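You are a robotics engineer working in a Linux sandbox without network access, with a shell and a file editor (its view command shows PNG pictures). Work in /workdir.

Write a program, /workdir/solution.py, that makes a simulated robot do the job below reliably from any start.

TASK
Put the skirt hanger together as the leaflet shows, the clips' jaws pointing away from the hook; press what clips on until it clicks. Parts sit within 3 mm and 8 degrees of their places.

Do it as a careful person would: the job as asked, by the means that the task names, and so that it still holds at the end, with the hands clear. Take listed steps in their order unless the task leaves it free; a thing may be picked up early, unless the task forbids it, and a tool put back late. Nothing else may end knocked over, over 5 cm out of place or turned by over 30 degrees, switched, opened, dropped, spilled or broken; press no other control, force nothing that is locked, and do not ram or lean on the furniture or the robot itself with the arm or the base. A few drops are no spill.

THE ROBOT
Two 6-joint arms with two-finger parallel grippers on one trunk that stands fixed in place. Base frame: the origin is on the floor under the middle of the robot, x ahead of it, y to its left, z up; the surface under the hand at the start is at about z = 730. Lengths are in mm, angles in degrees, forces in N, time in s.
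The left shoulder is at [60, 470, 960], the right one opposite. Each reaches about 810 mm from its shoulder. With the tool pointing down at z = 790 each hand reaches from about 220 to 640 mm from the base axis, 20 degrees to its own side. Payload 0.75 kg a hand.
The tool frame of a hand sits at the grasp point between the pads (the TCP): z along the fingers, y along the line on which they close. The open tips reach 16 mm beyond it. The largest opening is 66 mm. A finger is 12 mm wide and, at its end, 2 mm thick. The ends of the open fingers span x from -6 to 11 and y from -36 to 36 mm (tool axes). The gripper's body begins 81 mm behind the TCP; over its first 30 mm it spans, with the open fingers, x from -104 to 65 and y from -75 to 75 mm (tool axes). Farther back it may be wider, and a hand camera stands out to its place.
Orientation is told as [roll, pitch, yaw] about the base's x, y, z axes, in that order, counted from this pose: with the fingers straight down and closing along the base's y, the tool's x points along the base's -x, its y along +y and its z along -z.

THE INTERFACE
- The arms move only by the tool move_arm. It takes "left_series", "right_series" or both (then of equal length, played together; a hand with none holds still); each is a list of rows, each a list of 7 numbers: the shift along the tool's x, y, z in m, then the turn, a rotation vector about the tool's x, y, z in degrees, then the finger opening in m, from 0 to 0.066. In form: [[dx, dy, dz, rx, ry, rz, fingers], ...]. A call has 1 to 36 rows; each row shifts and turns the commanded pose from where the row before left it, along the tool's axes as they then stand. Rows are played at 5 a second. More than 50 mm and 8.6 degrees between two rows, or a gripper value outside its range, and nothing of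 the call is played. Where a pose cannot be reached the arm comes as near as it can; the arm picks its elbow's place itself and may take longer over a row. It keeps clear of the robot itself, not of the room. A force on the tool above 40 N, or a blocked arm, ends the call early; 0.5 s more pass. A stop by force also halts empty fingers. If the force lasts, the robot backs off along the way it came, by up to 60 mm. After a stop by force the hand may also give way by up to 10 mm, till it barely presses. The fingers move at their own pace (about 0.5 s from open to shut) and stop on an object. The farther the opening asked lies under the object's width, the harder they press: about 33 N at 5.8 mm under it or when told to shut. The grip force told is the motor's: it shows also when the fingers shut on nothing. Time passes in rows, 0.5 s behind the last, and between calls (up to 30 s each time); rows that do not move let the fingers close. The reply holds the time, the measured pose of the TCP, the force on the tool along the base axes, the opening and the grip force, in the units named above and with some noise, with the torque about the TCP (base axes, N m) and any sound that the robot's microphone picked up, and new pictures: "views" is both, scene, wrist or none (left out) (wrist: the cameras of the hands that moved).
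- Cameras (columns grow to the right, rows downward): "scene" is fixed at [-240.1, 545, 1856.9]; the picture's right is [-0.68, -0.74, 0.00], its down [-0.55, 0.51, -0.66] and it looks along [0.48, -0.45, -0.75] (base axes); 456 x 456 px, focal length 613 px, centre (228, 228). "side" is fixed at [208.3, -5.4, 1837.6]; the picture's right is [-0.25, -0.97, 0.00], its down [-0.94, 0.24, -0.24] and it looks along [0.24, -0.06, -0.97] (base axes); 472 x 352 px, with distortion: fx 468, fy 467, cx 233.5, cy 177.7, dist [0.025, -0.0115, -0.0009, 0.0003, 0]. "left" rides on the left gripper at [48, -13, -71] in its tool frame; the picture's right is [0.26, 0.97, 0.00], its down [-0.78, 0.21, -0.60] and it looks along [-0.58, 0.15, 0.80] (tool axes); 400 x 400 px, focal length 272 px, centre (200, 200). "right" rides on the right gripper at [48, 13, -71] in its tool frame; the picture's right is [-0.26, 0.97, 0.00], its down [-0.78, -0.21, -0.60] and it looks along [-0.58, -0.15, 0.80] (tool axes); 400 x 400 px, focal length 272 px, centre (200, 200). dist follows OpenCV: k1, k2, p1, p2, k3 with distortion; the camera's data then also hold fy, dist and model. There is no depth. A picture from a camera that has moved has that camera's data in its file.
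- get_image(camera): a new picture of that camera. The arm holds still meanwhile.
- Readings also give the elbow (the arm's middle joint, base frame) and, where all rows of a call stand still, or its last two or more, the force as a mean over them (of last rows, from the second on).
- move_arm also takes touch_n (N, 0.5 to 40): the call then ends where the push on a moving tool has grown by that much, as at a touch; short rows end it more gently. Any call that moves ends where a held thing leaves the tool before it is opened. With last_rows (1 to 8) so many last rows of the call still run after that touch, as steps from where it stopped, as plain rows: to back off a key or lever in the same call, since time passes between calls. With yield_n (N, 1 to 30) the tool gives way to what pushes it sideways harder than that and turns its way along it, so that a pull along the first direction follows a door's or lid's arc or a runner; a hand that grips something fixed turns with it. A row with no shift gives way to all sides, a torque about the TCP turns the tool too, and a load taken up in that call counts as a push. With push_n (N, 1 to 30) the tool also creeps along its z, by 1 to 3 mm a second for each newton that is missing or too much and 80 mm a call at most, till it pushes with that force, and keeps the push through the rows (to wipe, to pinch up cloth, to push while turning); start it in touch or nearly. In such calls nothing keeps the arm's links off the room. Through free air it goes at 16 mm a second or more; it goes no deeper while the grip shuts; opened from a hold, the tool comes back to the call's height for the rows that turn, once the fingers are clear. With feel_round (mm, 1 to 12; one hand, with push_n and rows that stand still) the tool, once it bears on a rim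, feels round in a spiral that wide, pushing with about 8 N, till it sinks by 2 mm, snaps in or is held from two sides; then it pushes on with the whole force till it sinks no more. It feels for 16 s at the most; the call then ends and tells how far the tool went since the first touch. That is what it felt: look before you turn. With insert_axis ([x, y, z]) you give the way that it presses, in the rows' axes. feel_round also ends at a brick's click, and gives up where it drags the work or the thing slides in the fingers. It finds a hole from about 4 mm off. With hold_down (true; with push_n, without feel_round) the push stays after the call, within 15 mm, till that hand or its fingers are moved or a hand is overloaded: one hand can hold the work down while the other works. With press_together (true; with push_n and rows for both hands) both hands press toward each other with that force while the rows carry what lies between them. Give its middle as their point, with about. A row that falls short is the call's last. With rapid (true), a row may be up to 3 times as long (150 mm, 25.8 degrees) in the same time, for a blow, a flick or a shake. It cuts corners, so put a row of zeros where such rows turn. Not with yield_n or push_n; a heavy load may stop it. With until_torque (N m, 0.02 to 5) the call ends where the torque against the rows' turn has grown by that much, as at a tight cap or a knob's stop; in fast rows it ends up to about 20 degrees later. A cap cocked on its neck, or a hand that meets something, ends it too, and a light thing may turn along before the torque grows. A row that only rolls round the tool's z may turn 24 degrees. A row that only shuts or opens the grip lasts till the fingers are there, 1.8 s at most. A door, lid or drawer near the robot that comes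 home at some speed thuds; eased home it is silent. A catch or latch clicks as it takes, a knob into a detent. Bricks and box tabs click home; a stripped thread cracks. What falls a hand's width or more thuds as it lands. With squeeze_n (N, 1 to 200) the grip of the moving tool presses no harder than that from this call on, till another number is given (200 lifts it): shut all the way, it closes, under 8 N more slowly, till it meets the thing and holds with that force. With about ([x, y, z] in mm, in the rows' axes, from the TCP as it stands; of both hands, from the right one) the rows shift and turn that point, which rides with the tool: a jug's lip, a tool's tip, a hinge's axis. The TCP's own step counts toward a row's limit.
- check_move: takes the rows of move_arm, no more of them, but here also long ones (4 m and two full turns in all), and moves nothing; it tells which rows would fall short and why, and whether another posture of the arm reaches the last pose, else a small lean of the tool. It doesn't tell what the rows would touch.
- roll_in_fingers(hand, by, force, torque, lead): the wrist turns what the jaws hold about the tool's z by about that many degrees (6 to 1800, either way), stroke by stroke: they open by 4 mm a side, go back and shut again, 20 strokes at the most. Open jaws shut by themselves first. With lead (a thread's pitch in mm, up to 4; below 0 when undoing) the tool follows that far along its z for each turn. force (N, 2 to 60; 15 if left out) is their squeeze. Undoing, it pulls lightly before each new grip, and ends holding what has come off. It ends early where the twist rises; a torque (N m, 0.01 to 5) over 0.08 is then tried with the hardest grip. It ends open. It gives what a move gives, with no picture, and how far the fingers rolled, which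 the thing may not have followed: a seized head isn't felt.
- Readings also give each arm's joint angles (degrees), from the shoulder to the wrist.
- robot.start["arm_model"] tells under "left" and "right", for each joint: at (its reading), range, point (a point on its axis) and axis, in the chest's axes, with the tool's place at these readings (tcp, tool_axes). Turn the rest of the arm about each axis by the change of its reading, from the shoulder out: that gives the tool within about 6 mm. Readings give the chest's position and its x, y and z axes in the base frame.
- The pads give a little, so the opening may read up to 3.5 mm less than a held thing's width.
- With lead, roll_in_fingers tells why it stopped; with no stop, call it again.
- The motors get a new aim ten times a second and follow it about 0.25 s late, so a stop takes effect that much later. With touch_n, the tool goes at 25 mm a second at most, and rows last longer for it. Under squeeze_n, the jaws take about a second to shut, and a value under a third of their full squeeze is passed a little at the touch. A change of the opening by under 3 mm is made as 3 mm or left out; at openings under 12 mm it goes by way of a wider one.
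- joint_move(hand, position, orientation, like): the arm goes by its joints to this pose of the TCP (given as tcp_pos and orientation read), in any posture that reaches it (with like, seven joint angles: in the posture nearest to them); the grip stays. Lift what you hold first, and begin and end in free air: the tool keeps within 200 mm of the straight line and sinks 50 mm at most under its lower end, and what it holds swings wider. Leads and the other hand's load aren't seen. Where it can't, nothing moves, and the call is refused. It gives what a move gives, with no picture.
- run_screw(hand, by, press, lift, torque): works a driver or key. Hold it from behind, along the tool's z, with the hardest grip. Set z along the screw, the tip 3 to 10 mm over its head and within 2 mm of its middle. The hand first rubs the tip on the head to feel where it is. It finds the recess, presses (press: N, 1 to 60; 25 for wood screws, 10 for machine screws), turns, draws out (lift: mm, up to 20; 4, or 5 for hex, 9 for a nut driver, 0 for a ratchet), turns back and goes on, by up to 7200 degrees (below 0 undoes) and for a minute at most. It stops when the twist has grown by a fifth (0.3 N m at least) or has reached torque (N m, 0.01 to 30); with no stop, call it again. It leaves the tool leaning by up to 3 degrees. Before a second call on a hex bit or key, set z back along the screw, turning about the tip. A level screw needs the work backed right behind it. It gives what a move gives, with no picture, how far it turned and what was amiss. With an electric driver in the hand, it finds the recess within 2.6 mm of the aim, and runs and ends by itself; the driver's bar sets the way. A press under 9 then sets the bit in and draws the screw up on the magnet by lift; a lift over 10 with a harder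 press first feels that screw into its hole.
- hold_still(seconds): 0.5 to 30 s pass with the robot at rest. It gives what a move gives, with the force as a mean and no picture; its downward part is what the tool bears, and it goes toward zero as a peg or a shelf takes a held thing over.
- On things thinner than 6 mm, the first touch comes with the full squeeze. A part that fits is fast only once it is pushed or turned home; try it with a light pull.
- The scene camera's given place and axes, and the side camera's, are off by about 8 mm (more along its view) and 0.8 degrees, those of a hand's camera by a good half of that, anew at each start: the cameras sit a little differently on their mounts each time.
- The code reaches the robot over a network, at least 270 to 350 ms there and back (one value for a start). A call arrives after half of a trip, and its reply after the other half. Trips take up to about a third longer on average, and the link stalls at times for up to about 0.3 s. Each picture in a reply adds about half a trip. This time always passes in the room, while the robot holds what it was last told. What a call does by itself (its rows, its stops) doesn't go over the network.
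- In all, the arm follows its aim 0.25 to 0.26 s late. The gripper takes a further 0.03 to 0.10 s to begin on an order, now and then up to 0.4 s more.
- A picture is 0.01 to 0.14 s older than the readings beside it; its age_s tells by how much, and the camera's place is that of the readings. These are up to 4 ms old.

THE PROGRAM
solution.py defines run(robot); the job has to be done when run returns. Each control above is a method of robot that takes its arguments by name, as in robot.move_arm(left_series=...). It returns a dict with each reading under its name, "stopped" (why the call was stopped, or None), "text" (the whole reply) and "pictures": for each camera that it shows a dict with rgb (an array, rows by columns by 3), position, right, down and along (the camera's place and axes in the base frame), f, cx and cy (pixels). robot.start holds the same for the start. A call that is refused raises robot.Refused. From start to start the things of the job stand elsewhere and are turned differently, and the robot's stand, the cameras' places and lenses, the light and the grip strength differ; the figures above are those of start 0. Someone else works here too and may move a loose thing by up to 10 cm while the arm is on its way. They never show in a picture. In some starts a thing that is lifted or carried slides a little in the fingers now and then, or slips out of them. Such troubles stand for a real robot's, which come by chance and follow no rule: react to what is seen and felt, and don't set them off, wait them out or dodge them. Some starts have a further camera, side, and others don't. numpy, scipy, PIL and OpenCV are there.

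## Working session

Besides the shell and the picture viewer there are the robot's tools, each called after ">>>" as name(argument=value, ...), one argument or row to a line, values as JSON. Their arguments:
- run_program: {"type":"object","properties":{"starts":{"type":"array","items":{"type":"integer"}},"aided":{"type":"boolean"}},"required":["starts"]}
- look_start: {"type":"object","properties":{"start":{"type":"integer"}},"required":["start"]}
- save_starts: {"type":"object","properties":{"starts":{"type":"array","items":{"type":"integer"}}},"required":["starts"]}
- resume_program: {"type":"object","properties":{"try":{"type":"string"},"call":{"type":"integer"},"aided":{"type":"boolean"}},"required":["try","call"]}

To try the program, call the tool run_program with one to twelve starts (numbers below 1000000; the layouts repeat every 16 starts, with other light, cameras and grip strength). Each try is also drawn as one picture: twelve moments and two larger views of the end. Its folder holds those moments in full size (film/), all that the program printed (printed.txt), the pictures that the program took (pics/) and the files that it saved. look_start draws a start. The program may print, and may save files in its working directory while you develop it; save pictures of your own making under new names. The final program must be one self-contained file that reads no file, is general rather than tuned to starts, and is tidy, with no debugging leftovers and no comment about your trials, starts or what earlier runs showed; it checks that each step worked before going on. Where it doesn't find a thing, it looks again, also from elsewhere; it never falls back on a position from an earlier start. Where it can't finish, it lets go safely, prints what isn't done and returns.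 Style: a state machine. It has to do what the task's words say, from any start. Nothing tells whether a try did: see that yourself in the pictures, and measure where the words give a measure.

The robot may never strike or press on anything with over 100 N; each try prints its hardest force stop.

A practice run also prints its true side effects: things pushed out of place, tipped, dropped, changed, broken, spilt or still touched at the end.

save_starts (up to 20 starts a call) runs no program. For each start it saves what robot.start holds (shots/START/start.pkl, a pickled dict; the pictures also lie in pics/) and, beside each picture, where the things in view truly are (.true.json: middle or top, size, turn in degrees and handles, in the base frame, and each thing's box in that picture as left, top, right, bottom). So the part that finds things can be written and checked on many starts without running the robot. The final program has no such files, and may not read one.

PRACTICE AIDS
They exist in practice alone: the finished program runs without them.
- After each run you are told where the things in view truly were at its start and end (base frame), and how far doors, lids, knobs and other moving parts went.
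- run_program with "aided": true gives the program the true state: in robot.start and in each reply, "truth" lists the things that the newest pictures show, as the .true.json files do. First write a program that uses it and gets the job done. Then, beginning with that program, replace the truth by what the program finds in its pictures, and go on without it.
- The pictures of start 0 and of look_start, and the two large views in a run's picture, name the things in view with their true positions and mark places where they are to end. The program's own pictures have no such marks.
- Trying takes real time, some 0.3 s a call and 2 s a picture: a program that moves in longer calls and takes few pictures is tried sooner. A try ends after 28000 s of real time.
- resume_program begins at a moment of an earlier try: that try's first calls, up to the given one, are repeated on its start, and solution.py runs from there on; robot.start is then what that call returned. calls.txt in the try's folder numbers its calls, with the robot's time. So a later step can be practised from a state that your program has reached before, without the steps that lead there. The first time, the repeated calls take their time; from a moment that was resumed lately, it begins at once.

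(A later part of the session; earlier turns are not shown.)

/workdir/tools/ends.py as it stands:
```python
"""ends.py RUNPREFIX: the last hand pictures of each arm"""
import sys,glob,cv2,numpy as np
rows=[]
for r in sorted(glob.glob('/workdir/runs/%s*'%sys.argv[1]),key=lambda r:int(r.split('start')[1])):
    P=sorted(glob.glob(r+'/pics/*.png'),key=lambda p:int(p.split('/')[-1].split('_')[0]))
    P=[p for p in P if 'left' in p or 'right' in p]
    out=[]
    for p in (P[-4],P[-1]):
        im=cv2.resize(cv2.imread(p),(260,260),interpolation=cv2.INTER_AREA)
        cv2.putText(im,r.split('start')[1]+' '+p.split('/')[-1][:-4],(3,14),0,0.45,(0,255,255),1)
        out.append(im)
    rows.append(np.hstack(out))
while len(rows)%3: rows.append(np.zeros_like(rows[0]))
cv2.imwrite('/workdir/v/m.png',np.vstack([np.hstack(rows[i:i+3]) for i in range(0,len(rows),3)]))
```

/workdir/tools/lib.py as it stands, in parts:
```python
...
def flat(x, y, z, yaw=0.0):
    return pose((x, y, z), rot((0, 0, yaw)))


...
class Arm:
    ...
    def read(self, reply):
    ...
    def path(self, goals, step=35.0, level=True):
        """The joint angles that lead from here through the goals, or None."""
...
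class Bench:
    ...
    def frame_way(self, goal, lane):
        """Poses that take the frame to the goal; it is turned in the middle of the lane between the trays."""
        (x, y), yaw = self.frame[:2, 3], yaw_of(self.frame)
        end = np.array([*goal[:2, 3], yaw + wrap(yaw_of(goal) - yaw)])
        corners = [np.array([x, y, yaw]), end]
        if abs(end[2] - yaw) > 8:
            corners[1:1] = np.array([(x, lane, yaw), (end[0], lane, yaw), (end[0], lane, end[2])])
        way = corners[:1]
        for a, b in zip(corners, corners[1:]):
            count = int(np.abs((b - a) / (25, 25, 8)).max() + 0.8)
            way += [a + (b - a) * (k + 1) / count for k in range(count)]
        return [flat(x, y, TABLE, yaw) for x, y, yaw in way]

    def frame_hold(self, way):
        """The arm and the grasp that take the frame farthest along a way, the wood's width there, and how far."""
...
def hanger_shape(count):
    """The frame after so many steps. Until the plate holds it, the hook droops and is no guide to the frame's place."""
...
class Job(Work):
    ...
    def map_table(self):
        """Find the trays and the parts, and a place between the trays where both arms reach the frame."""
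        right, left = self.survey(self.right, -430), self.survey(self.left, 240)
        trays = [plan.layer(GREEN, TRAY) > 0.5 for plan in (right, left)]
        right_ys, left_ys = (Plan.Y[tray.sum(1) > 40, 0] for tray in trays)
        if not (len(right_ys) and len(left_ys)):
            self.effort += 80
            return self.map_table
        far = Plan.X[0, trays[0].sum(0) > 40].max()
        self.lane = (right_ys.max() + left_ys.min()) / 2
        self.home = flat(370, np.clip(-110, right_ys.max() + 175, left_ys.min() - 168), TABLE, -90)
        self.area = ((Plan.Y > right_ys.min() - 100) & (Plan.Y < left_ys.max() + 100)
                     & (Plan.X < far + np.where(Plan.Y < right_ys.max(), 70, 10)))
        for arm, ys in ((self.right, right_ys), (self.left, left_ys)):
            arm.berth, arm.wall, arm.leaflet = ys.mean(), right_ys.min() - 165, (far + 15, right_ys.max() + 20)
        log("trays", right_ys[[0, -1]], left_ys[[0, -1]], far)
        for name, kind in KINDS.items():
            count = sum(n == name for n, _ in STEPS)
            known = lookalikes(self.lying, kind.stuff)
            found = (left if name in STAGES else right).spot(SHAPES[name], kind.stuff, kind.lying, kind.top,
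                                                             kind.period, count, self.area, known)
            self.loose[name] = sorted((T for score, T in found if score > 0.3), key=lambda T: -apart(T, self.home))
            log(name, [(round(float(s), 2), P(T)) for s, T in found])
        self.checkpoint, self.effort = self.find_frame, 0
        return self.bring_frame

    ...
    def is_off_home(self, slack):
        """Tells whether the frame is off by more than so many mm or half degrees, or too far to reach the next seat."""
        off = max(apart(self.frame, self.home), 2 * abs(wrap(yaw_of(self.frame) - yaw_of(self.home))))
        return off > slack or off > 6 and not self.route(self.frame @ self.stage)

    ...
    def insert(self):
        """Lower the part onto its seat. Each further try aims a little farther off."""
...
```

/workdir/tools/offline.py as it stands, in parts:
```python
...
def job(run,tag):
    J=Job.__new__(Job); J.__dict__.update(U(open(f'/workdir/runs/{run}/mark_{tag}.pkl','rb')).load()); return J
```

```bash
cd /workdir && python3 - <<'EOF'
def rep(f,a,b):
    s=open(f).read(); assert s.count(a)==1,(f,a); open(f,'w').write(s.replace(a,b))
rep('src/h_job.py',"self.home = flat(370,","self.home = flat(375,")
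rep('src/f_bench.py',"(25, 25, 8)).max() + 0.8)","(25, 25, 8)).max() + 0.9)")
EOF
cat src/*.py > tools/lib.py; python3 tools/final.py && python3 -m py_compile solution.py && cp solution.py final_056.py && rm -rf /tmp/src_056 && cp -r src /tmp/src_056; diff final_054.py solution.py; grep -n "\bP\b" solution.py; grep -n "off_home" solution.py
cat > /tmp/t.py <<'EOF'
import sys; sys.path.insert(0,'/workdir/tools')
from offline import *
J=job('071_start390','9'); J.hanger=lib.hanger_shape(J.done); J.home[0,3]=375
print(J.is_off_home(20),J.is_off_home(40)); way=J.frame_way(J.home,J.lane); h=J.frame_hold(way); print(len(way),h[0].name,h[2:])
J.frame=J.home; print(J.is_off_home(10))
EOF
python3 /tmp/t.py
```

```text
LEFT P
longest line 120 lines 2139
347,349c347,355
<     """Red against green, green against blue and brightness, all as logarithms against the table's."""
<     t = np.log(rgb + 6) - white
<     return t[..., 0] - t[..., 1], t[..., 1] - t[..., 2], t.mean(-1)
---
>     """Red against green, green against blue and brightness, all as logarithms against the table's.
> 
>     A clipped channel is taken to be at least as bright as the others, and clipped red to go on with a warm hue.
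>     """
>     t, clipped = np.log(rgb + 6) - white, ramp(rgb, 242, 251)
>     light = t.mean(-1)
>     t = t + clipped * (t.max(-1, keepdims=True) - t)
>     a, b = t[..., 0] - t[..., 1], t[..., 1] - t[..., 2]
>     return a + clipped[..., 0] * np.maximum(0, 0.5 * b - a), b, light
1011c1017
<     def fit_sighting(self, s, sigma):
---
>     def fit_sighting(self, s, sigma, repeats=0):
1013,1014c1019,1022
<         s.view.camera = s.arm.camera_pose(s.q)
<         fit = s.view.fit(self.hanger, self.lay(s.lay), sigma, pose(act(s.arm.true_pose(s.q), (0, 0, -40))))
---
>         s.view.camera, pivot = s.arm.camera_pose(s.q), pose(act(s.arm.true_pose(s.q), (0, 0, -40)))
>         fit = s.view.fit(self.hanger, self.lay(s.lay), sigma, pivot)
>         for _ in range(repeats):
>             fit = max(fit, s.view.fit(self.hanger, fit.pose, sigma, pivot), key=lambda f: f.share)
1022c1030
<         sighting = self.fit_sighting(Sighting(arm, arm.q, arm.view(), len(self.lays) - 1), sigma)
---
>         sighting = self.fit_sighting(Sighting(arm, arm.q, arm.view(), len(self.lays) - 1), sigma, 2)
1092c1100
<                 scale = 1 if known < 2 or fresh else 0.4
---
>                 scale = 1.4 if known < 2 else 1 if fresh else 0.4
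1170c1178
<             count = int(np.abs((b - a) / (25, 25, 8)).max() + 0.8)
---
>             count = int(np.abs((b - a) / (25, 25, 8)).max() + 0.9)
1678a1687
>             self.refine()
1693c1702
<         self.home = flat(370, np.clip(-110, right_ys.max() + 175, left_ys.min() - 168), TABLE, -90)
---
>         self.home = flat(375, np.clip(-110, right_ys.max() + 175, left_ys.min() - 168), TABLE, -90)
1719c1728
<         if self.off_home() > (10 if laden or self.drags else 20):
---
>         if self.is_off_home(10 if laden or self.drags else 20):
1724,1726c1733,1736
<     def off_home(self):
<         """How far the frame is from its place, in mm or in half degrees."""
<         return max(apart(self.frame, self.home), 2 * abs(wrap(yaw_of(self.frame) - yaw_of(self.home))))
---
>     def is_off_home(self, slack):
>         """Tells whether the frame is off by more than so many mm or half degrees, or too far to reach the next seat."""
>         off = max(apart(self.frame, self.home), 2 * abs(wrap(yaw_of(self.frame) - yaw_of(self.home))))
>         return off > slack or off > 6 and not self.route(self.frame @ self.stage)
1749c1759
<         if self.off_home() > (40 if self.astray else 20):
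---
>         if self.is_off_home(40 if self.astray else 20):
496:        P = inv(self.camera) @ pivot
498:        return np.c_[g @ P[:3, :3], np.radians(np.cross(points - P[:3, 3], g)) @ P[:3, :3]]
1728:        if self.is_off_home(10 if laden or self.drags else 20):
1733:    def is_off_home(self, slack):
1759:        if self.is_off_home(40 if self.astray else 20):
True True
5 left (17.6, 5)
False
```

>>> run_program(
  starts=[384,390,393,394,395,396,397,398,399,406,408,401],
)

```text
start 384: the program ran to its end; ended at 1168 s after 489 calls; force stops 0; side effects: none; picture: runs/072_start384/film.png
truly, at the start (base frame, mm): hanger frame middle [410.0, -50.0, 741.0], turned -90.0 degrees; clip bar middle [450.0, 180.0, 748.0], turned 0.0 degrees; clip bar middle [450.0, 223.0, 748.0], turned 0.0 degrees; clip bar middle [450.0, 266.0, 748.0], turned 0.0 degrees; side strip middle [450.0, 310.0, 747.0], turned -90.0 degrees; side strip middle [450.0, 356.0, 747.0], turned -90.0 degrees; skirt clip middle [335.0, -321.0, 745.0], turned -86.0 degrees; skirt clip middle [335.0, -394.0, 745.0], turned -95.0 degrees; skirt clip middle [335.0, -470.0, 745.0], turned -88.0 degrees; skirt clip middle [413.0, -321.0, 745.0], turned -86.0 degrees; skirt clip middle [413.0, -394.0, 745.0], turned -95.0 degrees; skirt clip middle [413.0, -470.0, 745.0], turned -88.0 degrees; hanger hook middle [534.0, -340.0, 746.0], turned -90.0 degrees; head plate middle [472.0, -455.0, 739.0], turned -90.0 degrees; size marker middle [523.0, -455.0, 743.0], turned -90.0 degrees; corner cap middle [575.0, -425.0, 742.0], turned 0.0 degrees
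truly, at the end (base frame, mm): hanger frame middle [395.0, -88.0, 741.0], turned -90.0 degrees; clip bar middle [431.0, -88.0, 743.0], turned -90.0 degrees; clip bar middle [371.0, -88.0, 743.0], turned -90.0 degrees; clip bar middle [311.0, -87.0, 743.0], turned -90.0 degrees; side strip middle [371.0, -223.0, 749.0], turned 90.0 degrees; side strip middle [370.0, 47.0, 749.0], turned -90.0 degrees; skirt clip middle [421.0, -163.0, 743.0], turned -90.0 degrees; skirt clip middle [300.0, -13.0, 743.0], turned -90.0 degrees; skirt clip middle [301.0, -163.0, 743.0], turned -90.0 degrees; skirt clip middle [420.0, -13.0, 743.0], turned -89.0 degrees; skirt clip middle [360.0, -13.0, 743.0], turned -89.0 degrees; skirt clip middle [361.0, -163.0, 743.0], turned -90.0 degrees; hanger hook middle [525.0, -88.0, 742.0], turned -91.0 degrees; head plate middle [480.0, -87.0, 751.0], turned 90.0 degrees; size marker middle [508.0, -88.0, 744.0], turned 89.0 degrees; corner cap middle [480.0, 48.0, 745.0], turned 92.0 degrees
The hanger is assembled.

start 390: the program ran to its end; ended at 1171 s after 464 calls; force stops 0; side effects: none; picture: runs/072_start390/film.png
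truly, at the start (base frame, mm): hanger frame middle [353.0, -116.0, 741.0], turned -81.0 degrees; clip bar middle [400.0, 130.0, 748.0], turned 0.0 degrees; clip bar middle [400.0, 173.0, 748.0], turned 0.0 degrees; clip bar middle [400.0, 216.0, 748.0], turned 0.0 degrees; side strip middle [400.0, 260.0, 747.0], turned -90.0 degrees; side strip middle [400.0, 306.0, 747.0], turned -90.0 degrees; skirt clip middle [285.0, -371.0, 745.0], turned -86.0 degrees; skirt clip middle [285.0, -444.0, 745.0], turned -95.0 degrees; skirt clip middle [285.0, -520.0, 745.0], turned -88.0 degrees; skirt clip middle [365.0, -385.0, 745.0], turned 135.0 degrees; skirt clip middle [363.0, -444.0, 745.0], turned -95.0 degrees; skirt clip middle [363.0, -520.0, 745.0], turned -88.0 degrees; hanger hook middle [484.0, -390.0, 746.0], turned -90.0 degrees; head plate middle [422.0, -505.0, 739.0], turned -90.0 degrees; size marker middle [473.0, -505.0, 743.0], turned -90.0 degrees; corner cap middle [525.0, -475.0, 742.0], turned 0.0 degrees
truly, at the end (base frame, mm): hanger frame middle [382.0, -104.0, 741.0], turned -90.0 degrees; clip bar middle [418.0, -104.0, 743.0], turned -90.0 degrees; clip bar middle [358.0, -104.0, 743.0], turned -90.0 degrees; clip bar middle [298.0, -105.0, 743.0], turned -90.0 degrees; side strip middle [359.0, -240.0, 749.0], turned -89.0 degrees; side strip middle [356.0, 30.0, 749.0], turned -90.0 degrees; skirt clip middle [407.0, -29.0, 743.0], turned -89.0 degrees; skirt clip middle [287.0, -30.0, 743.0], turned -89.0 degrees; skirt clip middle [288.0, -180.0, 743.0], turned -90.0 degrees; skirt clip middle [408.0, -179.0, 743.0], turned -90.0 degrees; skirt clip middle [347.0, -30.0, 743.0], turned -89.0 degrees; skirt clip middle [348.0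, -180.0, 743.0], turned -90.0 degrees; hanger hook middle [512.0, -103.0, 742.0], turned -90.0 degrees; head plate middle [468.0, -104.0, 751.0], turned 90.0 degrees; size marker middle [496.0, -104.0, 744.0], turned -88.0 degrees; corner cap middle [466.0, 31.0, 745.0], turned 30.0 degrees
The hanger is assembled.

start 393: the program ran to its end; ended at 1125 s after 482 calls; force stops 0; side effects: none; picture: runs/072_start393/film.png
truly, at the start (base frame, mm): hanger frame middle [408.0, -63.0, 741.0], turned -98.0 degrees; clip bar middle [450.0, 180.0, 748.0], turned 0.0 degrees; clip bar middle [450.0, 223.0, 748.0], turned 0.0 degrees; clip bar middle [450.0, 266.0, 748.0], turned 0.0 degrees; side strip middle [450.0, 310.0, 747.0], turned -90.0 degrees; side strip middle [450.0, 356.0, 747.0], turned -90.0 degrees; skirt clip middle [335.0, -321.0, 745.0], turned -86.0 degrees; skirt clip middle [335.0, -394.0, 745.0], turned -95.0 degrees; skirt clip middle [335.0, -470.0, 745.0], turned -88.0 degrees; skirt clip middle [413.0, -321.0, 745.0], turned -86.0 degrees; skirt clip middle [413.0, -394.0, 745.0], turned -95.0 degrees; skirt clip middle [413.0, -470.0, 745.0], turned -88.0 degrees; hanger hook middle [534.0, -340.0, 746.0], turned -90.0 degrees; head plate middle [472.0, -455.0, 739.0], turned -90.0 degrees; size marker middle [523.0, -455.0, 743.0], turned -90.0 degrees; corner cap middle [595.0, -415.0, 742.0], turned 112.0 degrees
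truly, at the end (base frame, mm): hanger frame middle [379.0, -91.0, 741.0], turned -89.0 degrees; clip bar middle [415.0, -90.0, 743.0], turned -89.0 degrees; clip bar middle [355.0, -92.0, 743.0], turned -89.0 degrees; clip bar middle [295.0, -93.0, 743.0], turned -89.0 degrees; side strip middle [358.0, -227.0, 749.0], turned -89.0 degrees; side strip middle [351.0, 43.0, 749.0], turned -88.0 degrees; skirt clip middle [403.0, -16.0, 743.0], turned -88.0 degrees; skirt clip middle [406.0, -166.0, 743.0], turned -89.0 degrees; skirt clip middle [286.0, -168.0, 743.0], turned -89.0 degrees; skirt clip middle [283.0, -18.0, 743.0], turned -90.0 degrees; skirt clip middle [346.0, -167.0, 743.0], turned -89.0 degrees; skirt clip middle [343.0, -17.0, 743.0], turned -89.0 degrees; hanger hook middle [509.0, -88.0, 742.0], turned -88.0 degrees; head plate middle [465.0, -89.0, 751.0], turned 91.0 degrees; size marker middle [492.0, -88.0, 744.0], turned 92.0 degrees; corner cap middle [468.0, -224.0, 745.0], turned 143.0 degrees
The hanger is assembled.

start 394: the program ran to its end; ended at 1452 s after 596 calls; force stops 0; side effects: none; picture: runs/072_start394/film.png
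truly, at the start (base frame, mm): hanger frame middle [390.0, -46.0, 741.0], turned -40.0 degrees; clip bar middle [400.0, 180.0, 748.0], turned 0.0 degrees; clip bar middle [400.0, 223.0, 748.0], turned 0.0 degrees; clip bar middle [400.0, 266.0, 748.0], turned 0.0 degrees; side strip middle [400.0, 310.0, 747.0], turned -90.0 degrees; side strip middle [400.0, 356.0, 747.0], turned -90.0 degrees; skirt clip middle [284.0, -324.0, 745.0], turned -86.0 degrees; skirt clip middle [283.0, -397.0, 745.0], turned -95.0 degrees; skirt clip middle [283.0, -474.0, 745.0], turned -88.0 degrees; skirt clip middle [362.0, -325.0, 745.0], turned -86.0 degrees; skirt clip middle [361.0, -398.0, 745.0], turned -95.0 degrees; skirt clip middle [361.0, -474.0, 745.0], turned -88.0 degrees; hanger hook middle [483.0, -345.0, 746.0], turned -90.0 degrees; head plate middle [420.0, -459.0, 739.0], turned -90.0 degrees; size marker middle [471.0, -460.0, 743.0], turned -90.0 degrees; corner cap middle [523.0, -430.0, 742.0], turned 0.0 degrees
truly, at the end (base frame, mm): hanger frame middle [386.0, -94.0, 741.0], turned -90.0 degrees; clip bar middle [421.0, -94.0, 743.0], turned -90.0 degrees; clip bar middle [362.0, -94.0, 743.0], turned -90.0 degrees; clip bar middle [301.0, -93.0, 743.0], turned -90.0 degrees; side strip middle [361.0, -229.0, 749.0], turned 90.0 degrees; side strip middle [362.0, 41.0, 749.0], turned -90.0 degrees; skirt clip middle [351.0, -169.0, 743.0], turned -90.0 degrees; skirt clip middle [292.0, -18.0, 743.0], turned -90.0 degrees; skirt clip middle [291.0, -168.0, 743.0], turned -90.0 degrees; skirt clip middle [412.0, -19.0, 743.0], turned -90.0 degrees; skirt clip middle [411.0, -169.0, 743.0], turned -91.0 degrees; skirt clip middle [352.0, -19.0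, 743.0], turned -90.0 degrees; hanger hook middle [516.0, -95.0, 742.0], turned -91.0 degrees; head plate middle [472.0, -94.0, 751.0], turned -90.0 degrees; size marker middle [500.0, -95.0, 744.0], turned -91.0 degrees; corner cap middle [472.0, 41.0, 745.0], turned -151.0 degrees
The hanger is assembled.

start 395: the program ran to its end; ended at 1458 s after 642 calls; force stops 0; side effects: none; picture: runs/072_start395/film.png
truly, at the start (base frame, mm): hanger frame middle [437.0, -6.0, 741.0], turned -174.0 degrees; clip bar middle [450.0, 180.0, 748.0], turned 0.0 degrees; clip bar middle [450.0, 223.0, 748.0], turned 0.0 degrees; clip bar middle [450.0, 266.0, 748.0], turned 0.0 degrees; side strip middle [450.0, 310.0, 747.0], turned -90.0 degrees; side strip middle [450.0, 356.0, 747.0], turned -90.0 degrees; skirt clip middle [335.0, -321.0, 745.0], turned -86.0 degrees; skirt clip middle [335.0, -394.0, 745.0], turned -95.0 degrees; skirt clip middle [335.0, -470.0, 745.0], turned -88.0 degrees; skirt clip middle [413.0, -321.0, 745.0], turned -86.0 degrees; skirt clip middle [430.0, -377.0, 745.0], turned 118.0 degrees; skirt clip middle [413.0, -470.0, 745.0], turned -88.0 degrees; hanger hook middle [534.0, -340.0, 746.0], turned -90.0 degrees; head plate middle [472.0, -455.0, 739.0], turned -90.0 degrees; size marker middle [523.0, -455.0, 743.0], turned -90.0 degrees; corner cap middle [575.0, -425.0, 742.0], turned 0.0 degrees
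truly, at the end (base frame, mm): hanger frame middle [385.0, -86.0, 741.0], turned -89.0 degrees; clip bar middle [420.0, -86.0, 743.0], turned -89.0 degrees; clip bar middle [361.0, -86.0, 743.0], turned -89.0 degrees; clip bar middle [301.0, -87.0, 743.0], turned -89.0 degrees; side strip middle [363.0, -221.0, 749.0], turned 90.0 degrees; side strip middle [359.0, 49.0, 749.0], turned -89.0 degrees; skirt clip middle [290.0, -12.0, 743.0], turned -89.0 degrees; skirt clip middle [352.0, -161.0, 743.0], turned -89.0 degrees; skirt clip middle [350.0, -11.0, 743.0], turned -89.0 degrees; skirt clip middle [410.0, -11.0, 743.0], turned -88.0 degrees; skirt clip middle [412.0, -160.0, 743.0], turned -90.0 degrees; skirt clip middle [292.0, -162.0, 743.0], turned -90.0 degrees; hanger hook middle [515.0, -85.0, 742.0], turned -90.0 degrees; head plate middle [471.0, -85.0, 751.0], turned -90.0 degrees; size marker middle [499.0, -85.0, 744.0], turned 90.0 degrees; corner cap middle [469.0, 50.0, 745.0], turned 92.0 degrees
The hook does not go on as it is held, and is laid aside.
The hanger is assembled.

start 396: the program ran to its end; ended at 1237 s after 534 calls; force stops 0; side effects: none; picture: runs/072_start396/film.png
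truly, at the start (base frame, mm): hanger frame middle [435.0, -35.0, 741.0], turned -147.0 degrees; clip bar middle [450.0, 180.0, 748.0], turned 0.0 degrees; clip bar middle [450.0, 223.0, 748.0], turned 0.0 degrees; clip bar middle [450.0, 266.0, 748.0], turned 0.0 degrees; side strip middle [450.0, 310.0, 747.0], turned -90.0 degrees; side strip middle [450.0, 356.0, 747.0], turned -90.0 degrees; skirt clip middle [335.0, -321.0, 745.0], turned -86.0 degrees; skirt clip middle [335.0, -394.0, 745.0], turned -95.0 degrees; skirt clip middle [335.0, -470.0, 745.0], turned -88.0 degrees; skirt clip middle [414.0, -301.0, 745.0], turned -109.0 degrees; skirt clip middle [438.0, -383.0, 745.0], turned 66.0 degrees; skirt clip middle [413.0, -470.0, 745.0], turned -88.0 degrees; hanger hook middle [534.0, -340.0, 746.0], turned -90.0 degrees; head plate middle [472.0, -455.0, 739.0], turned -90.0 degrees; size marker middle [523.0, -455.0, 743.0], turned -90.0 degrees; corner cap middle [550.0, -412.0, 742.0], turned 99.0 degrees
truly, at the end (base frame, mm): hanger frame middle [386.0, -93.0, 741.0], turned -89.0 degrees; clip bar middle [422.0, -93.0, 743.0], turned -89.0 degrees; clip bar middle [362.0, -94.0, 743.0], turned -89.0 degrees; clip bar middle [302.0, -95.0, 743.0], turned -89.0 degrees; side strip middle [364.0, -229.0, 749.0], turned 91.0 degrees; side strip middle [359.0, 41.0, 749.0], turned -89.0 degrees; skirt clip middle [413.0, -168.0, 743.0], turned -90.0 degrees; skirt clip middle [353.0, -169.0, 743.0], turned -90.0 degrees; skirt clip middle [293.0, -170.0, 743.0], turned -90.0 degrees; skirt clip middle [410.0, -18.0, 743.0], turned -89.0 degrees; skirt clip middle [350.0, -19.0, 743.0], turned -89.0 degrees; skirt clip middle [290.0, -20.0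, 743.0], turned -89.0 degrees; hanger hook middle [516.0, -91.0, 742.0], turned -89.0 degrees; head plate middle [472.0, -92.0, 751.0], turned -88.0 degrees; size marker middle [500.0, -91.0, 744.0], turned 91.0 degrees; corner cap middle [469.0, 43.0, 745.0], turned -171.0 degrees
The hanger is assembled.

start 397: the program ran to its end; ended at 1364 s after 588 calls; force stops 0; side effects: none; picture: runs/072_start397/film.png
truly, at the start (base frame, mm): hanger frame middle [457.0, -85.0, 741.0], turned -13.0 degrees; clip bar middle [450.0, 180.0, 748.0], turned 0.0 degrees; clip bar middle [450.0, 223.0, 748.0], turned 0.0 degrees; clip bar middle [450.0, 266.0, 748.0], turned 0.0 degrees; side strip middle [450.0, 310.0, 747.0], turned -90.0 degrees; side strip middle [450.0, 356.0, 747.0], turned -90.0 degrees; skirt clip middle [340.0, -318.0, 745.0], turned -89.0 degrees; skirt clip middle [337.0, -391.0, 745.0], turned -98.0 degrees; skirt clip middle [333.0, -467.0, 745.0], turned -91.0 degrees; skirt clip middle [405.0, -336.0, 745.0], turned -144.0 degrees; skirt clip middle [415.0, -395.0, 745.0], turned -98.0 degrees; skirt clip middle [411.0, -471.0, 745.0], turned -91.0 degrees; hanger hook middle [539.0, -346.0, 746.0], turned -93.0 degrees; head plate middle [471.0, -458.0, 739.0], turned -93.0 degrees; size marker middle [522.0, -461.0, 743.0], turned -93.0 degrees; corner cap middle [590.0, -427.0, 742.0], turned -13.0 degrees
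truly, at the end (base frame, mm): hanger frame middle [383.0, -91.0, 741.0], turned -89.0 degrees; clip bar middle [418.0, -91.0, 743.0], turned -89.0 degrees; clip bar middle [358.0, -91.0, 743.0], turned 91.0 degrees; clip bar middle [298.0, -92.0, 743.0], turned -89.0 degrees; side strip middle [359.0, -226.0, 749.0], turned 91.0 degrees; side strip middle [357.0, 44.0, 749.0], turned -89.0 degrees; skirt clip middle [407.0, -16.0, 743.0], turned -90.0 degrees; skirt clip middle [409.0, -166.0, 743.0], turned -91.0 degrees; skirt clip middle [349.0, -166.0, 743.0], turned -90.0 degrees; skirt clip middle [289.0, -167.0, 743.0], turned -90.0 degrees; skirt clip middle [347.0, -16.0, 743.0], turned -90.0 degrees; skirt clip middle [287.0, -17.0, 743.0], turned -90.0 degrees; hanger hook middle [513.0, -90.0, 742.0], turned -90.0 degrees; head plate middle [468.0, -90.0, 751.0], turned 90.0 degrees; size marker middle [496.0, -90.0, 744.0], turned 90.0 degrees; corner cap middle [467.0, 45.0, 745.0], turned 18.0 degrees
The bar does not go on as it is held, and is laid aside.
The hanger is assembled.

start 398: the program ran to its end; ended at 1143 s after 489 calls; force stops 0; side effects: none; picture: runs/072_start398/film.png
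truly, at the start (base frame, mm): hanger frame middle [412.0, -111.0, 741.0], turned -98.0 degrees; clip bar middle [450.0, 130.0, 748.0], turned 0.0 degrees; clip bar middle [450.0, 173.0, 748.0], turned 0.0 degrees; clip bar middle [450.0, 216.0, 748.0], turned 0.0 degrees; side strip middle [450.0, 260.0, 747.0], turned -90.0 degrees; side strip middle [450.0, 306.0, 747.0], turned -90.0 degrees; skirt clip middle [335.0, -371.0, 745.0], turned -86.0 degrees; skirt clip middle [335.0, -444.0, 745.0], turned -95.0 degrees; skirt clip middle [335.0, -520.0, 745.0], turned -88.0 degrees; skirt clip middle [413.0, -371.0, 745.0], turned -86.0 degrees; skirt clip middle [413.0, -444.0, 745.0], turned -95.0 degrees; skirt clip middle [413.0, -520.0, 745.0], turned -88.0 degrees; hanger hook middle [534.0, -390.0, 746.0], turned -90.0 degrees; head plate middle [472.0, -505.0, 739.0], turned -90.0 degrees; size marker middle [523.0, -505.0, 743.0], turned -90.0 degrees; corner cap middle [579.0, -511.0, 742.0], turned -86.0 degrees
truly, at the end (base frame, mm): hanger frame middle [377.0, -100.0, 741.0], turned -90.0 degrees; clip bar middle [413.0, -99.0, 743.0], turned -90.0 degrees; clip bar middle [353.0, -100.0, 743.0], turned -90.0 degrees; clip bar middle [293.0, -100.0, 743.0], turned -90.0 degrees; side strip middle [353.0, -235.0, 749.0], turned -90.0 degrees; side strip middle [352.0, 35.0, 749.0], turned -90.0 degrees; skirt clip middle [402.0, -24.0, 743.0], turned -90.0 degrees; skirt clip middle [342.0, -25.0, 743.0], turned -89.0 degrees; skirt clip middle [282.0, -25.0, 743.0], turned -90.0 degrees; skirt clip middle [403.0, -174.0, 743.0], turned -90.0 degrees; skirt clip middle [343.0, -175.0, 743.0], turned -90.0 degrees; skirt clip middle [283.0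, -175.0, 743.0], turned -90.0 degrees; hanger hook middle [507.0, -98.0, 742.0], turned -89.0 degrees; head plate middle [463.0, -99.0, 751.0], turned -89.0 degrees; size marker middle [491.0, -99.0, 744.0], turned 91.0 degrees; corner cap middle [462.0, 36.0, 745.0], turned -25.0 degrees
The hanger is assembled.

start 399: the program ran to its end; ended at 1251 s after 534 calls; force stops 0; side effects: none; picture: runs/072_start399/film.png
truly, at the start (base frame, mm): hanger frame middle [411.0, -73.0, 741.0], turned -91.0 degrees; clip bar middle [450.0, 180.0, 748.0], turned 0.0 degrees; clip bar middle [450.0, 223.0, 748.0], turned 0.0 degrees; clip bar middle [450.0, 266.0, 748.0], turned 0.0 degrees; side strip middle [450.0, 310.0, 747.0], turned -90.0 degrees; side strip middle [450.0, 356.0, 747.0], turned -90.0 degrees; skirt clip middle [335.0, -321.0, 745.0], turned -86.0 degrees; skirt clip middle [335.0, -394.0, 745.0], turned -95.0 degrees; skirt clip middle [335.0, -470.0, 745.0], turned -88.0 degrees; skirt clip middle [413.0, -321.0, 745.0], turned -86.0 degrees; skirt clip middle [413.0, -394.0, 745.0], turned -95.0 degrees; skirt clip middle [413.0, -470.0, 745.0], turned -88.0 degrees; hanger hook middle [534.0, -340.0, 746.0], turned -90.0 degrees; head plate middle [472.0, -455.0, 739.0], turned -90.0 degrees; size marker middle [523.0, -455.0, 743.0], turned -90.0 degrees; corner cap middle [575.0, -425.0, 742.0], turned 0.0 degrees
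truly, at the end (base frame, mm): hanger frame middle [374.0, -92.0, 741.0], turned -89.0 degrees; clip bar middle [409.0, -92.0, 743.0], turned -89.0 degrees; clip bar middle [349.0, -93.0, 743.0], turned -89.0 degrees; clip bar middle [289.0, -93.0, 743.0], turned -89.0 degrees; side strip middle [351.0, -227.0, 749.0], turned -89.0 degrees; side strip middle [348.0, 43.0, 749.0], turned -89.0 degrees; skirt clip middle [398.0, -17.0, 743.0], turned -90.0 degrees; skirt clip middle [338.0, -17.0, 743.0], turned -90.0 degrees; skirt clip middle [278.0, -18.0, 743.0], turned -90.0 degrees; skirt clip middle [400.0, -166.0, 743.0], turned -90.0 degrees; skirt clip middle [340.0, -167.0, 743.0], turned -89.0 degrees; skirt clip middle [280.0, -168.0, 743.0], turned -90.0 degrees; hanger hook middle [504.0, -90.0, 742.0], turned -89.0 degrees; head plate middle [459.0, -91.0, 751.0], turned -90.0 degrees; size marker middle [487.0, -91.0, 744.0], turned 91.0 degrees; corner cap middle [458.0, 44.0, 745.0], turned 31.0 degrees
The hanger is assembled.

start 406: the program ran to its end; ended at 1248 s after 548 calls; force stops 0; side effects: none; picture: runs/072_start406/film.png
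truly, at the start (base frame, mm): hanger frame middle [353.0, -116.0, 741.0], turned -81.0 degrees; clip bar middle [400.0, 130.0, 748.0], turned 0.0 degrees; clip bar middle [400.0, 173.0, 748.0], turned 0.0 degrees; clip bar middle [400.0, 216.0, 748.0], turned 0.0 degrees; side strip middle [400.0, 260.0, 747.0], turned -90.0 degrees; side strip middle [400.0, 306.0, 747.0], turned -90.0 degrees; skirt clip middle [285.0, -371.0, 745.0], turned -86.0 degrees; skirt clip middle [285.0, -444.0, 745.0], turned -95.0 degrees; skirt clip middle [285.0, -520.0, 745.0], turned -88.0 degrees; skirt clip middle [365.0, -385.0, 745.0], turned 135.0 degrees; skirt clip middle [363.0, -444.0, 745.0], turned -95.0 degrees; skirt clip middle [363.0, -520.0, 745.0], turned -88.0 degrees; hanger hook middle [484.0, -390.0, 746.0], turned -90.0 degrees; head plate middle [422.0, -505.0, 739.0], turned -90.0 degrees; size marker middle [473.0, -505.0, 743.0], turned -90.0 degrees; corner cap middle [525.0, -475.0, 742.0], turned 0.0 degrees
truly, at the end (base frame, mm): hanger frame middle [384.0, -102.0, 741.0], turned -89.0 degrees; clip bar middle [420.0, -101.0, 743.0], turned -89.0 degrees; clip bar middle [360.0, -102.0, 743.0], turned -89.0 degrees; clip bar middle [300.0, -103.0, 743.0], turned -89.0 degrees; side strip middle [362.0, -237.0, 749.0], turned -89.0 degrees; side strip middle [358.0, 33.0, 749.0], turned -89.0 degrees; skirt clip middle [409.0, -26.0, 743.0], turned -89.0 degrees; skirt clip middle [289.0, -28.0, 743.0], turned -89.0 degrees; skirt clip middle [291.0, -178.0, 743.0], turned -89.0 degrees; skirt clip middle [411.0, -176.0, 743.0], turned -90.0 degrees; skirt clip middle [349.0, -27.0, 743.0], turned -89.0 degrees; skirt clip middle [351.0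, -177.0, 743.0], turned -90.0 degrees; hanger hook middle [514.0, -100.0, 742.0], turned -89.0 degrees; head plate middle [470.0, -101.0, 751.0], turned 92.0 degrees; size marker middle [498.0, -100.0, 744.0], turned 91.0 degrees; corner cap middle [468.0, 34.0, 745.0], turned 31.0 degrees
The bar has slipped out of the fingers.
The hanger is assembled.

start 408: the program ran to its end; ended at 1257 s after 490 calls; force stops 0; side effects: none; picture: runs/072_start408/film.png
truly, at the start (base frame, mm): hanger frame middle [399.0, -151.0, 741.0], turned 169.0 degrees; clip bar middle [400.0, 80.0, 748.0], turned 0.0 degrees; clip bar middle [400.0, 123.0, 748.0], turned 0.0 degrees; clip bar middle [400.0, 166.0, 748.0], turned 0.0 degrees; side strip middle [400.0, 210.0, 747.0], turned -90.0 degrees; side strip middle [400.0, 256.0, 747.0], turned -90.0 degrees; skirt clip middle [285.0, -421.0, 745.0], turned -86.0 degrees; skirt clip middle [285.0, -494.0, 745.0], turned -95.0 degrees; skirt clip middle [285.0, -570.0, 745.0], turned -88.0 degrees; skirt clip middle [359.0, -435.0, 745.0], turned 12.0 degrees; skirt clip middle [363.0, -494.0, 745.0], turned -95.0 degrees; skirt clip middle [363.0, -570.0, 745.0], turned -88.0 degrees; hanger hook middle [484.0, -440.0, 746.0], turned -90.0 degrees; head plate middle [422.0, -555.0, 739.0], turned -90.0 degrees; size marker middle [473.0, -555.0, 743.0], turned -90.0 degrees; corner cap middle [525.0, -525.0, 742.0], turned 0.0 degrees
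truly, at the end (base frame, mm): hanger frame middle [383.0, -129.0, 741.0], turned -91.0 degrees; clip bar middle [418.0, -130.0, 743.0], turned -91.0 degrees; clip bar middle [359.0, -129.0, 743.0], turned -91.0 degrees; clip bar middle [299.0, -127.0, 743.0], turned -91.0 degrees; side strip middle [355.0, -264.0, 749.0], turned 89.0 degrees; side strip middle [362.0, 6.0, 749.0], turned -91.0 degrees; skirt clip middle [410.0, -55.0, 743.0], turned -91.0 degrees; skirt clip middle [406.0, -205.0, 743.0], turned -92.0 degrees; skirt clip middle [286.0, -202.0, 743.0], turned -91.0 degrees; skirt clip middle [290.0, -52.0, 743.0], turned -91.0 degrees; skirt clip middle [346.0, -203.0, 743.0], turned -92.0 degrees; skirt clip middle [350.0, -54.0, 743.0], turned -91.0 degrees; hanger hook middle [513.0, -133.0, 742.0], turned -92.0 degrees; head plate middle [468.0, -132.0, 751.0], turned 89.0 degrees; size marker middle [496.0, -132.0, 744.0], turned -91.0 degrees; corner cap middle [472.0, 3.0, 745.0], turned 58.0 degrees
The bar has slipped out of the fingers.
The hanger is assembled.

start 401: the program ran to its end; ended at 1190 s after 519 calls; force stops 0; side effects: none; picture: runs/072_start401/film.png
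truly, at the start (base frame, mm): hanger frame middle [434.0, -60.0, 741.0], turned -20.0 degrees; clip bar middle [450.0, 180.0, 748.0], turned 0.0 degrees; clip bar middle [450.0, 223.0, 748.0], turned 0.0 degrees; clip bar middle [450.0, 266.0, 748.0], turned 0.0 degrees; side strip middle [450.0, 310.0, 747.0], turned -90.0 degrees; side strip middle [450.0, 356.0, 747.0], turned -90.0 degrees; skirt clip middle [334.0, -331.0, 745.0], turned -82.0 degrees; skirt clip middle [339.0, -404.0, 745.0], turned -91.0 degrees; skirt clip middle [344.0, -480.0, 745.0], turned -84.0 degrees; skirt clip middle [412.0, -325.0, 745.0], turned -82.0 degrees; skirt clip middle [405.0, -414.0, 745.0], turned -96.0 degrees; skirt clip middle [422.0, -475.0, 745.0], turned -84.0 degrees; hanger hook middle [534.0, -336.0, 746.0], turned -86.0 degrees; head plate middle [480.0, -455.0, 739.0], turned -86.0 degrees; size marker middle [531.0, -452.0, 743.0], turned -86.0 degrees; corner cap middle [580.0, -419.0, 742.0], turned 4.0 degrees
truly, at the end (base frame, mm): hanger frame middle [381.0, -91.0, 741.0], turned -89.0 degrees; clip bar middle [416.0, -91.0, 743.0], turned -89.0 degrees; clip bar middle [356.0, -92.0, 743.0], turned -89.0 degrees; clip bar middle [297.0, -93.0, 743.0], turned -89.0 degrees; side strip middle [359.0, -226.0, 749.0], turned -89.0 degrees; side strip middle [354.0, 43.0, 749.0], turned -89.0 degrees; skirt clip middle [348.0, -167.0, 743.0], turned -89.0 degrees; skirt clip middle [408.0, -165.0, 743.0], turned -90.0 degrees; skirt clip middle [288.0, -168.0, 743.0], turned -89.0 degrees; skirt clip middle [405.0, -15.0, 743.0], turned -89.0 degrees; skirt clip middle [285.0, -18.0, 743.0], turned -88.0 degrees; skirt clip middle [345.0, -17.0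, 743.0], turned -89.0 degrees; hanger hook middle [511.0, -89.0, 742.0], turned -89.0 degrees; head plate middle [467.0, -89.0, 751.0], turned 91.0 degrees; size marker middle [495.0, -89.0, 744.0], turned 91.0 degrees; corner cap middle [464.0, 46.0, 745.0], turned 36.0 degrees
The hanger is assembled.
```

```bash
cd /workdir && cmp solution.py final_056.py && echo same && wc -l solution.py && python3 tools/ends.py 072; ls -la v/m.png; grep -nE "open\(|np\.save|imwrite|truth|pickle" solution.py | head
```

```text
same
2139 solution.py
-rw-r--r-- 1 agent agent 2076100 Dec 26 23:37 v/m.png
```

View /workdir/v/m.png

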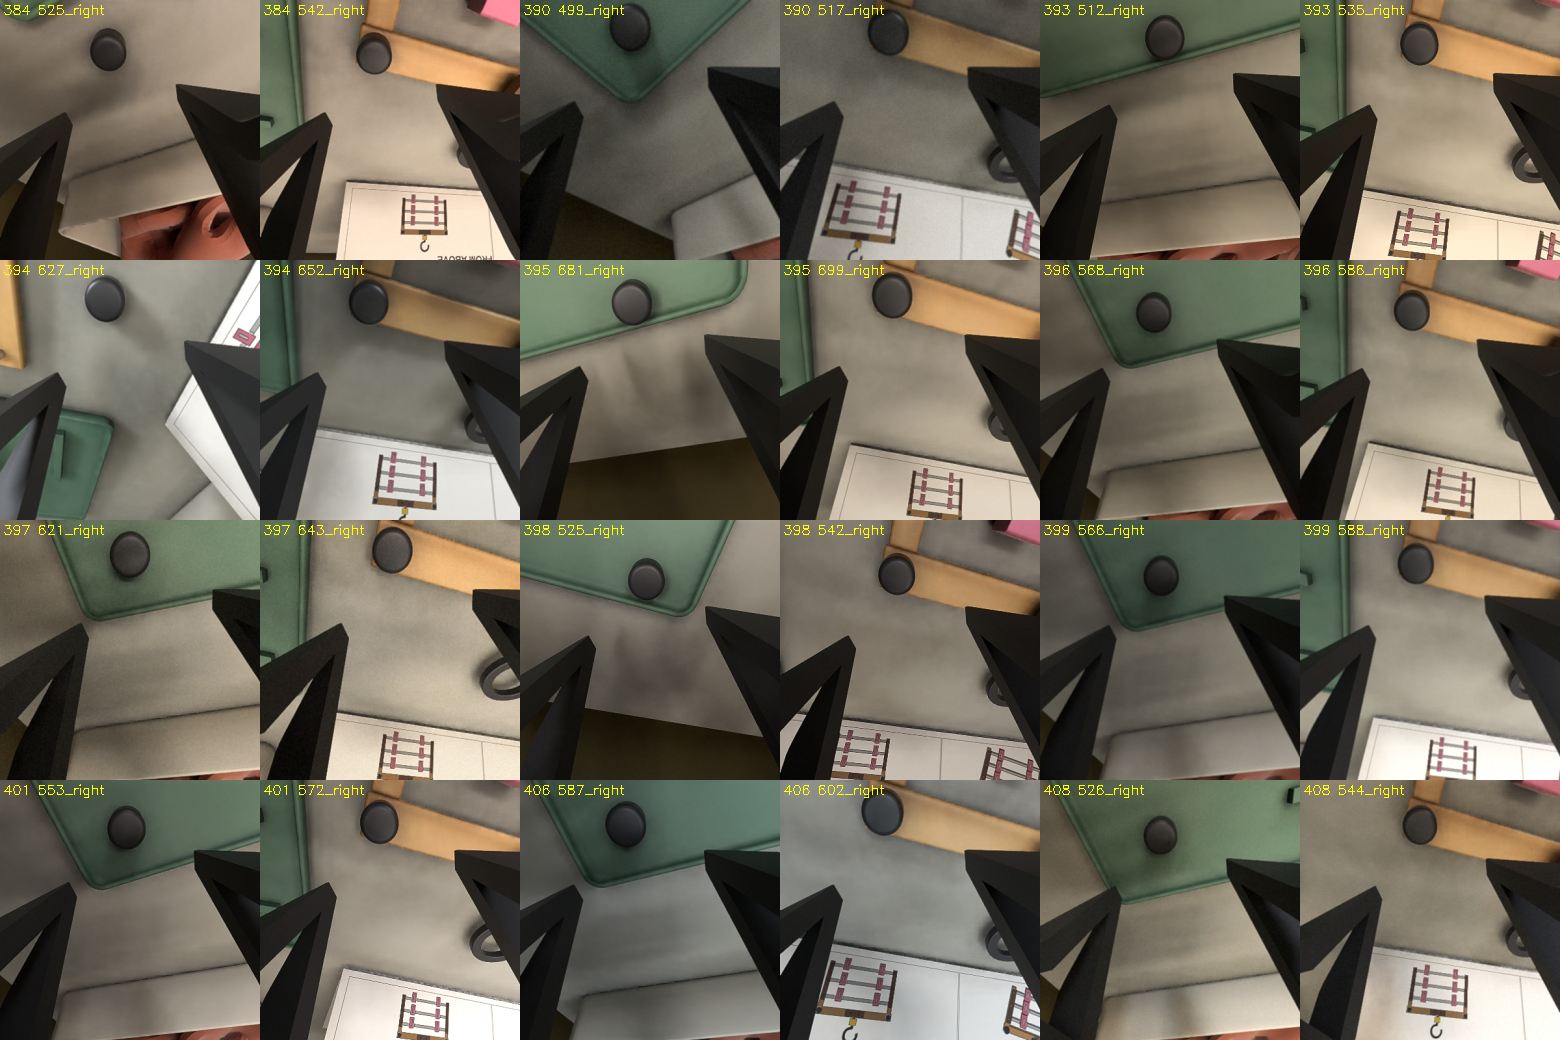

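```bash
cd /workdir && cat tools/ends.py; ls -d *072* */*072* 2>/dev/null | head -20; sed -n 1,60p solution.py
```

```text
"""ends.py RUNPREFIX: the last hand pictures of each arm"""
import sys,glob,cv2,numpy as np
rows=[]
for r in sorted(glob.glob('/workdir/runs/%s*'%sys.argv[1]),key=lambda r:int(r.split('start')[1])):
    P=sorted(glob.glob(r+'/pics/*.png'),key=lambda p:int(p.split('/')[-1].split('_')[0]))
    P=[p for p in P if 'left' in p or 'right' in p]
    out=[]
    for p in (P[-4],P[-1]):
        im=cv2.resize(cv2.imread(p),(260,260),interpolation=cv2.INTER_AREA)
        cv2.putText(im,r.split('start')[1]+' '+p.split('/')[-1][:-4],(3,14),0,0.45,(0,255,255),1)
        out.append(im)
    rows.append(np.hstack(out))
while len(rows)%3: rows.append(np.zeros_like(rows[0]))
cv2.imwrite('/workdir/v/m.png',np.vstack([np.hstack(rows[i:i+3]) for i in range(0,len(rows),3)]))
runs/058_start1072
runs/072_start384
runs/072_start390
runs/072_start393
runs/072_start394
runs/072_start395
runs/072_start396
runs/072_start397
runs/072_start398
runs/072_start399
runs/072_start401
runs/072_start406
runs/072_start408
shots/1072
"""Put the skirt hanger together as its leaflet shows.

Lengths are in mm, angles in degrees; a pose is a 4 x 4 matrix in the base frame.
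"""
import re
from collections import namedtuple
from contextlib import suppress
from itertools import product

import cv2
import numpy as np

# ---------------------------------------------------------------------------- geometry

UP = np.array([0.0, 0.0, 1.0])
HAND_DOWN = np.diag([-1.0, 1.0, -1.0])


def unit(v):
    return v / np.maximum(np.linalg.norm(v, axis=-1, keepdims=True), 1e-12)


def ramp(x, low, high):
    """0 at low, 1 at high, constant beyond them."""
    return np.clip((x - low) / (high - low), 0, 1)


def wrap(angle, period=360):
    return (angle + period / 2) % period - period / 2


def rot(vector):
    """The rotation matrix of a rotation vector."""
    return cv2.Rodrigues(np.radians(np.asarray(vector, float)))[0]


def rotvec(R):
    """The rotation vector of a rotation matrix."""
    axis = np.array([R[2, 1] - R[1, 2], R[0, 2] - R[2, 0], R[1, 0] - R[0, 1]]) / 2
    sine, cosine = np.linalg.norm(axis), (np.trace(R) - 1) / 2
    if cosine < -0.999:
        return np.degrees(cv2.Rodrigues(np.ascontiguousarray(R))[0].ravel())
    return np.degrees(np.arctan2(sine, cosine)) * unit(axis)


def pose(place=(0, 0, 0), R=np.eye(3)):
    T = np.eye(4)
    T[:3, :3], T[:3, 3] = R, place
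    return T


def flat(x, y, z, yaw=0.0):
    return pose((x, y, z), rot((0, 0, yaw)))


def twist(six):
    return pose(six[:3], rot(six[3:]))


def untwist(T):
```

```bash
cd /workdir && ls runs/072_start393 runs/072_start393/film; python3 -c "
import cv2,glob
for p in sorted(glob.glob('runs/072_start393/film/*'))[-3:]+glob.glob('runs/072_start393/*.png'):
    im=cv2.imread(p); print(p, None if im is None else im.shape)
"; for r in runs/072_*; do echo == $r; grep -viE '^\s*$' $r/printed.txt | tail -n 30 | grep -iE 'slip|aside|not|assembled|drop|again|lost' | head -8; done
```

```text
runs/072_start393:
calls.txt
film
film.png
pics
printed.txt
solution.py

runs/072_start393/film:
00_0s.png
01_48s.png
02_96s.png
03_130s.png
04_185s.png
05_265s.png
06_366s.png
07_511s.png
08_708s.png
09_830s.png
10_972s.png
11_1125s.png
runs/072_start393/film/09_830s.png (400, 640, 3)
runs/072_start393/film/10_972s.png (400, 640, 3)
runs/072_start393/film/11_1125s.png (400, 640, 3)
runs/072_start393/film.png (1000, 1280, 3)
== runs/072_start384
The hanger is assembled.
== runs/072_start390
The hanger is assembled.
== runs/072_start393
The hanger is assembled.
== runs/072_start394
The hanger is assembled.
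== runs/072_start395
The hook does not go on as it is held, and is laid aside.
The hanger is assembled.
== runs/072_start396
The hanger is assembled.
== runs/072_start397
The bar does not go on as it is held, and is laid aside.
The hanger is assembled.
== runs/072_start398
The hanger is assembled.
== runs/072_start399
The hanger is assembled.
== runs/072_start401
The hanger is assembled.
== runs/072_start406
The bar has slipped out of the fingers.
The hanger is assembled.
== runs/072_start408
The bar has slipped out of the fingers.
The hanger is assembled.
```

```bash
cd /workdir && for r in runs/072_*; do cmp -s $r/solution.py solution.py && echo -n "same " || echo -n "DIFF "; done; echo; python3 -c "
import cv2,glob,numpy as np
T=[]
for r in sorted(glob.glob('runs/072_*')):
    im=cv2.imread(r+'/film.png')[600:1000,:]
    t=im[:,640:].copy()
    cv2.putText(t,r[-3:],(5,390),0,0.8,(0,255,255),2)
    T.append(t)
cv2.imwrite('v/ends_072.png',np.vstack([np.hstack(T[i:i+3]) for i in range(0,12,3)]))
"
```

```text
same same same same same same same same same same same same 
```

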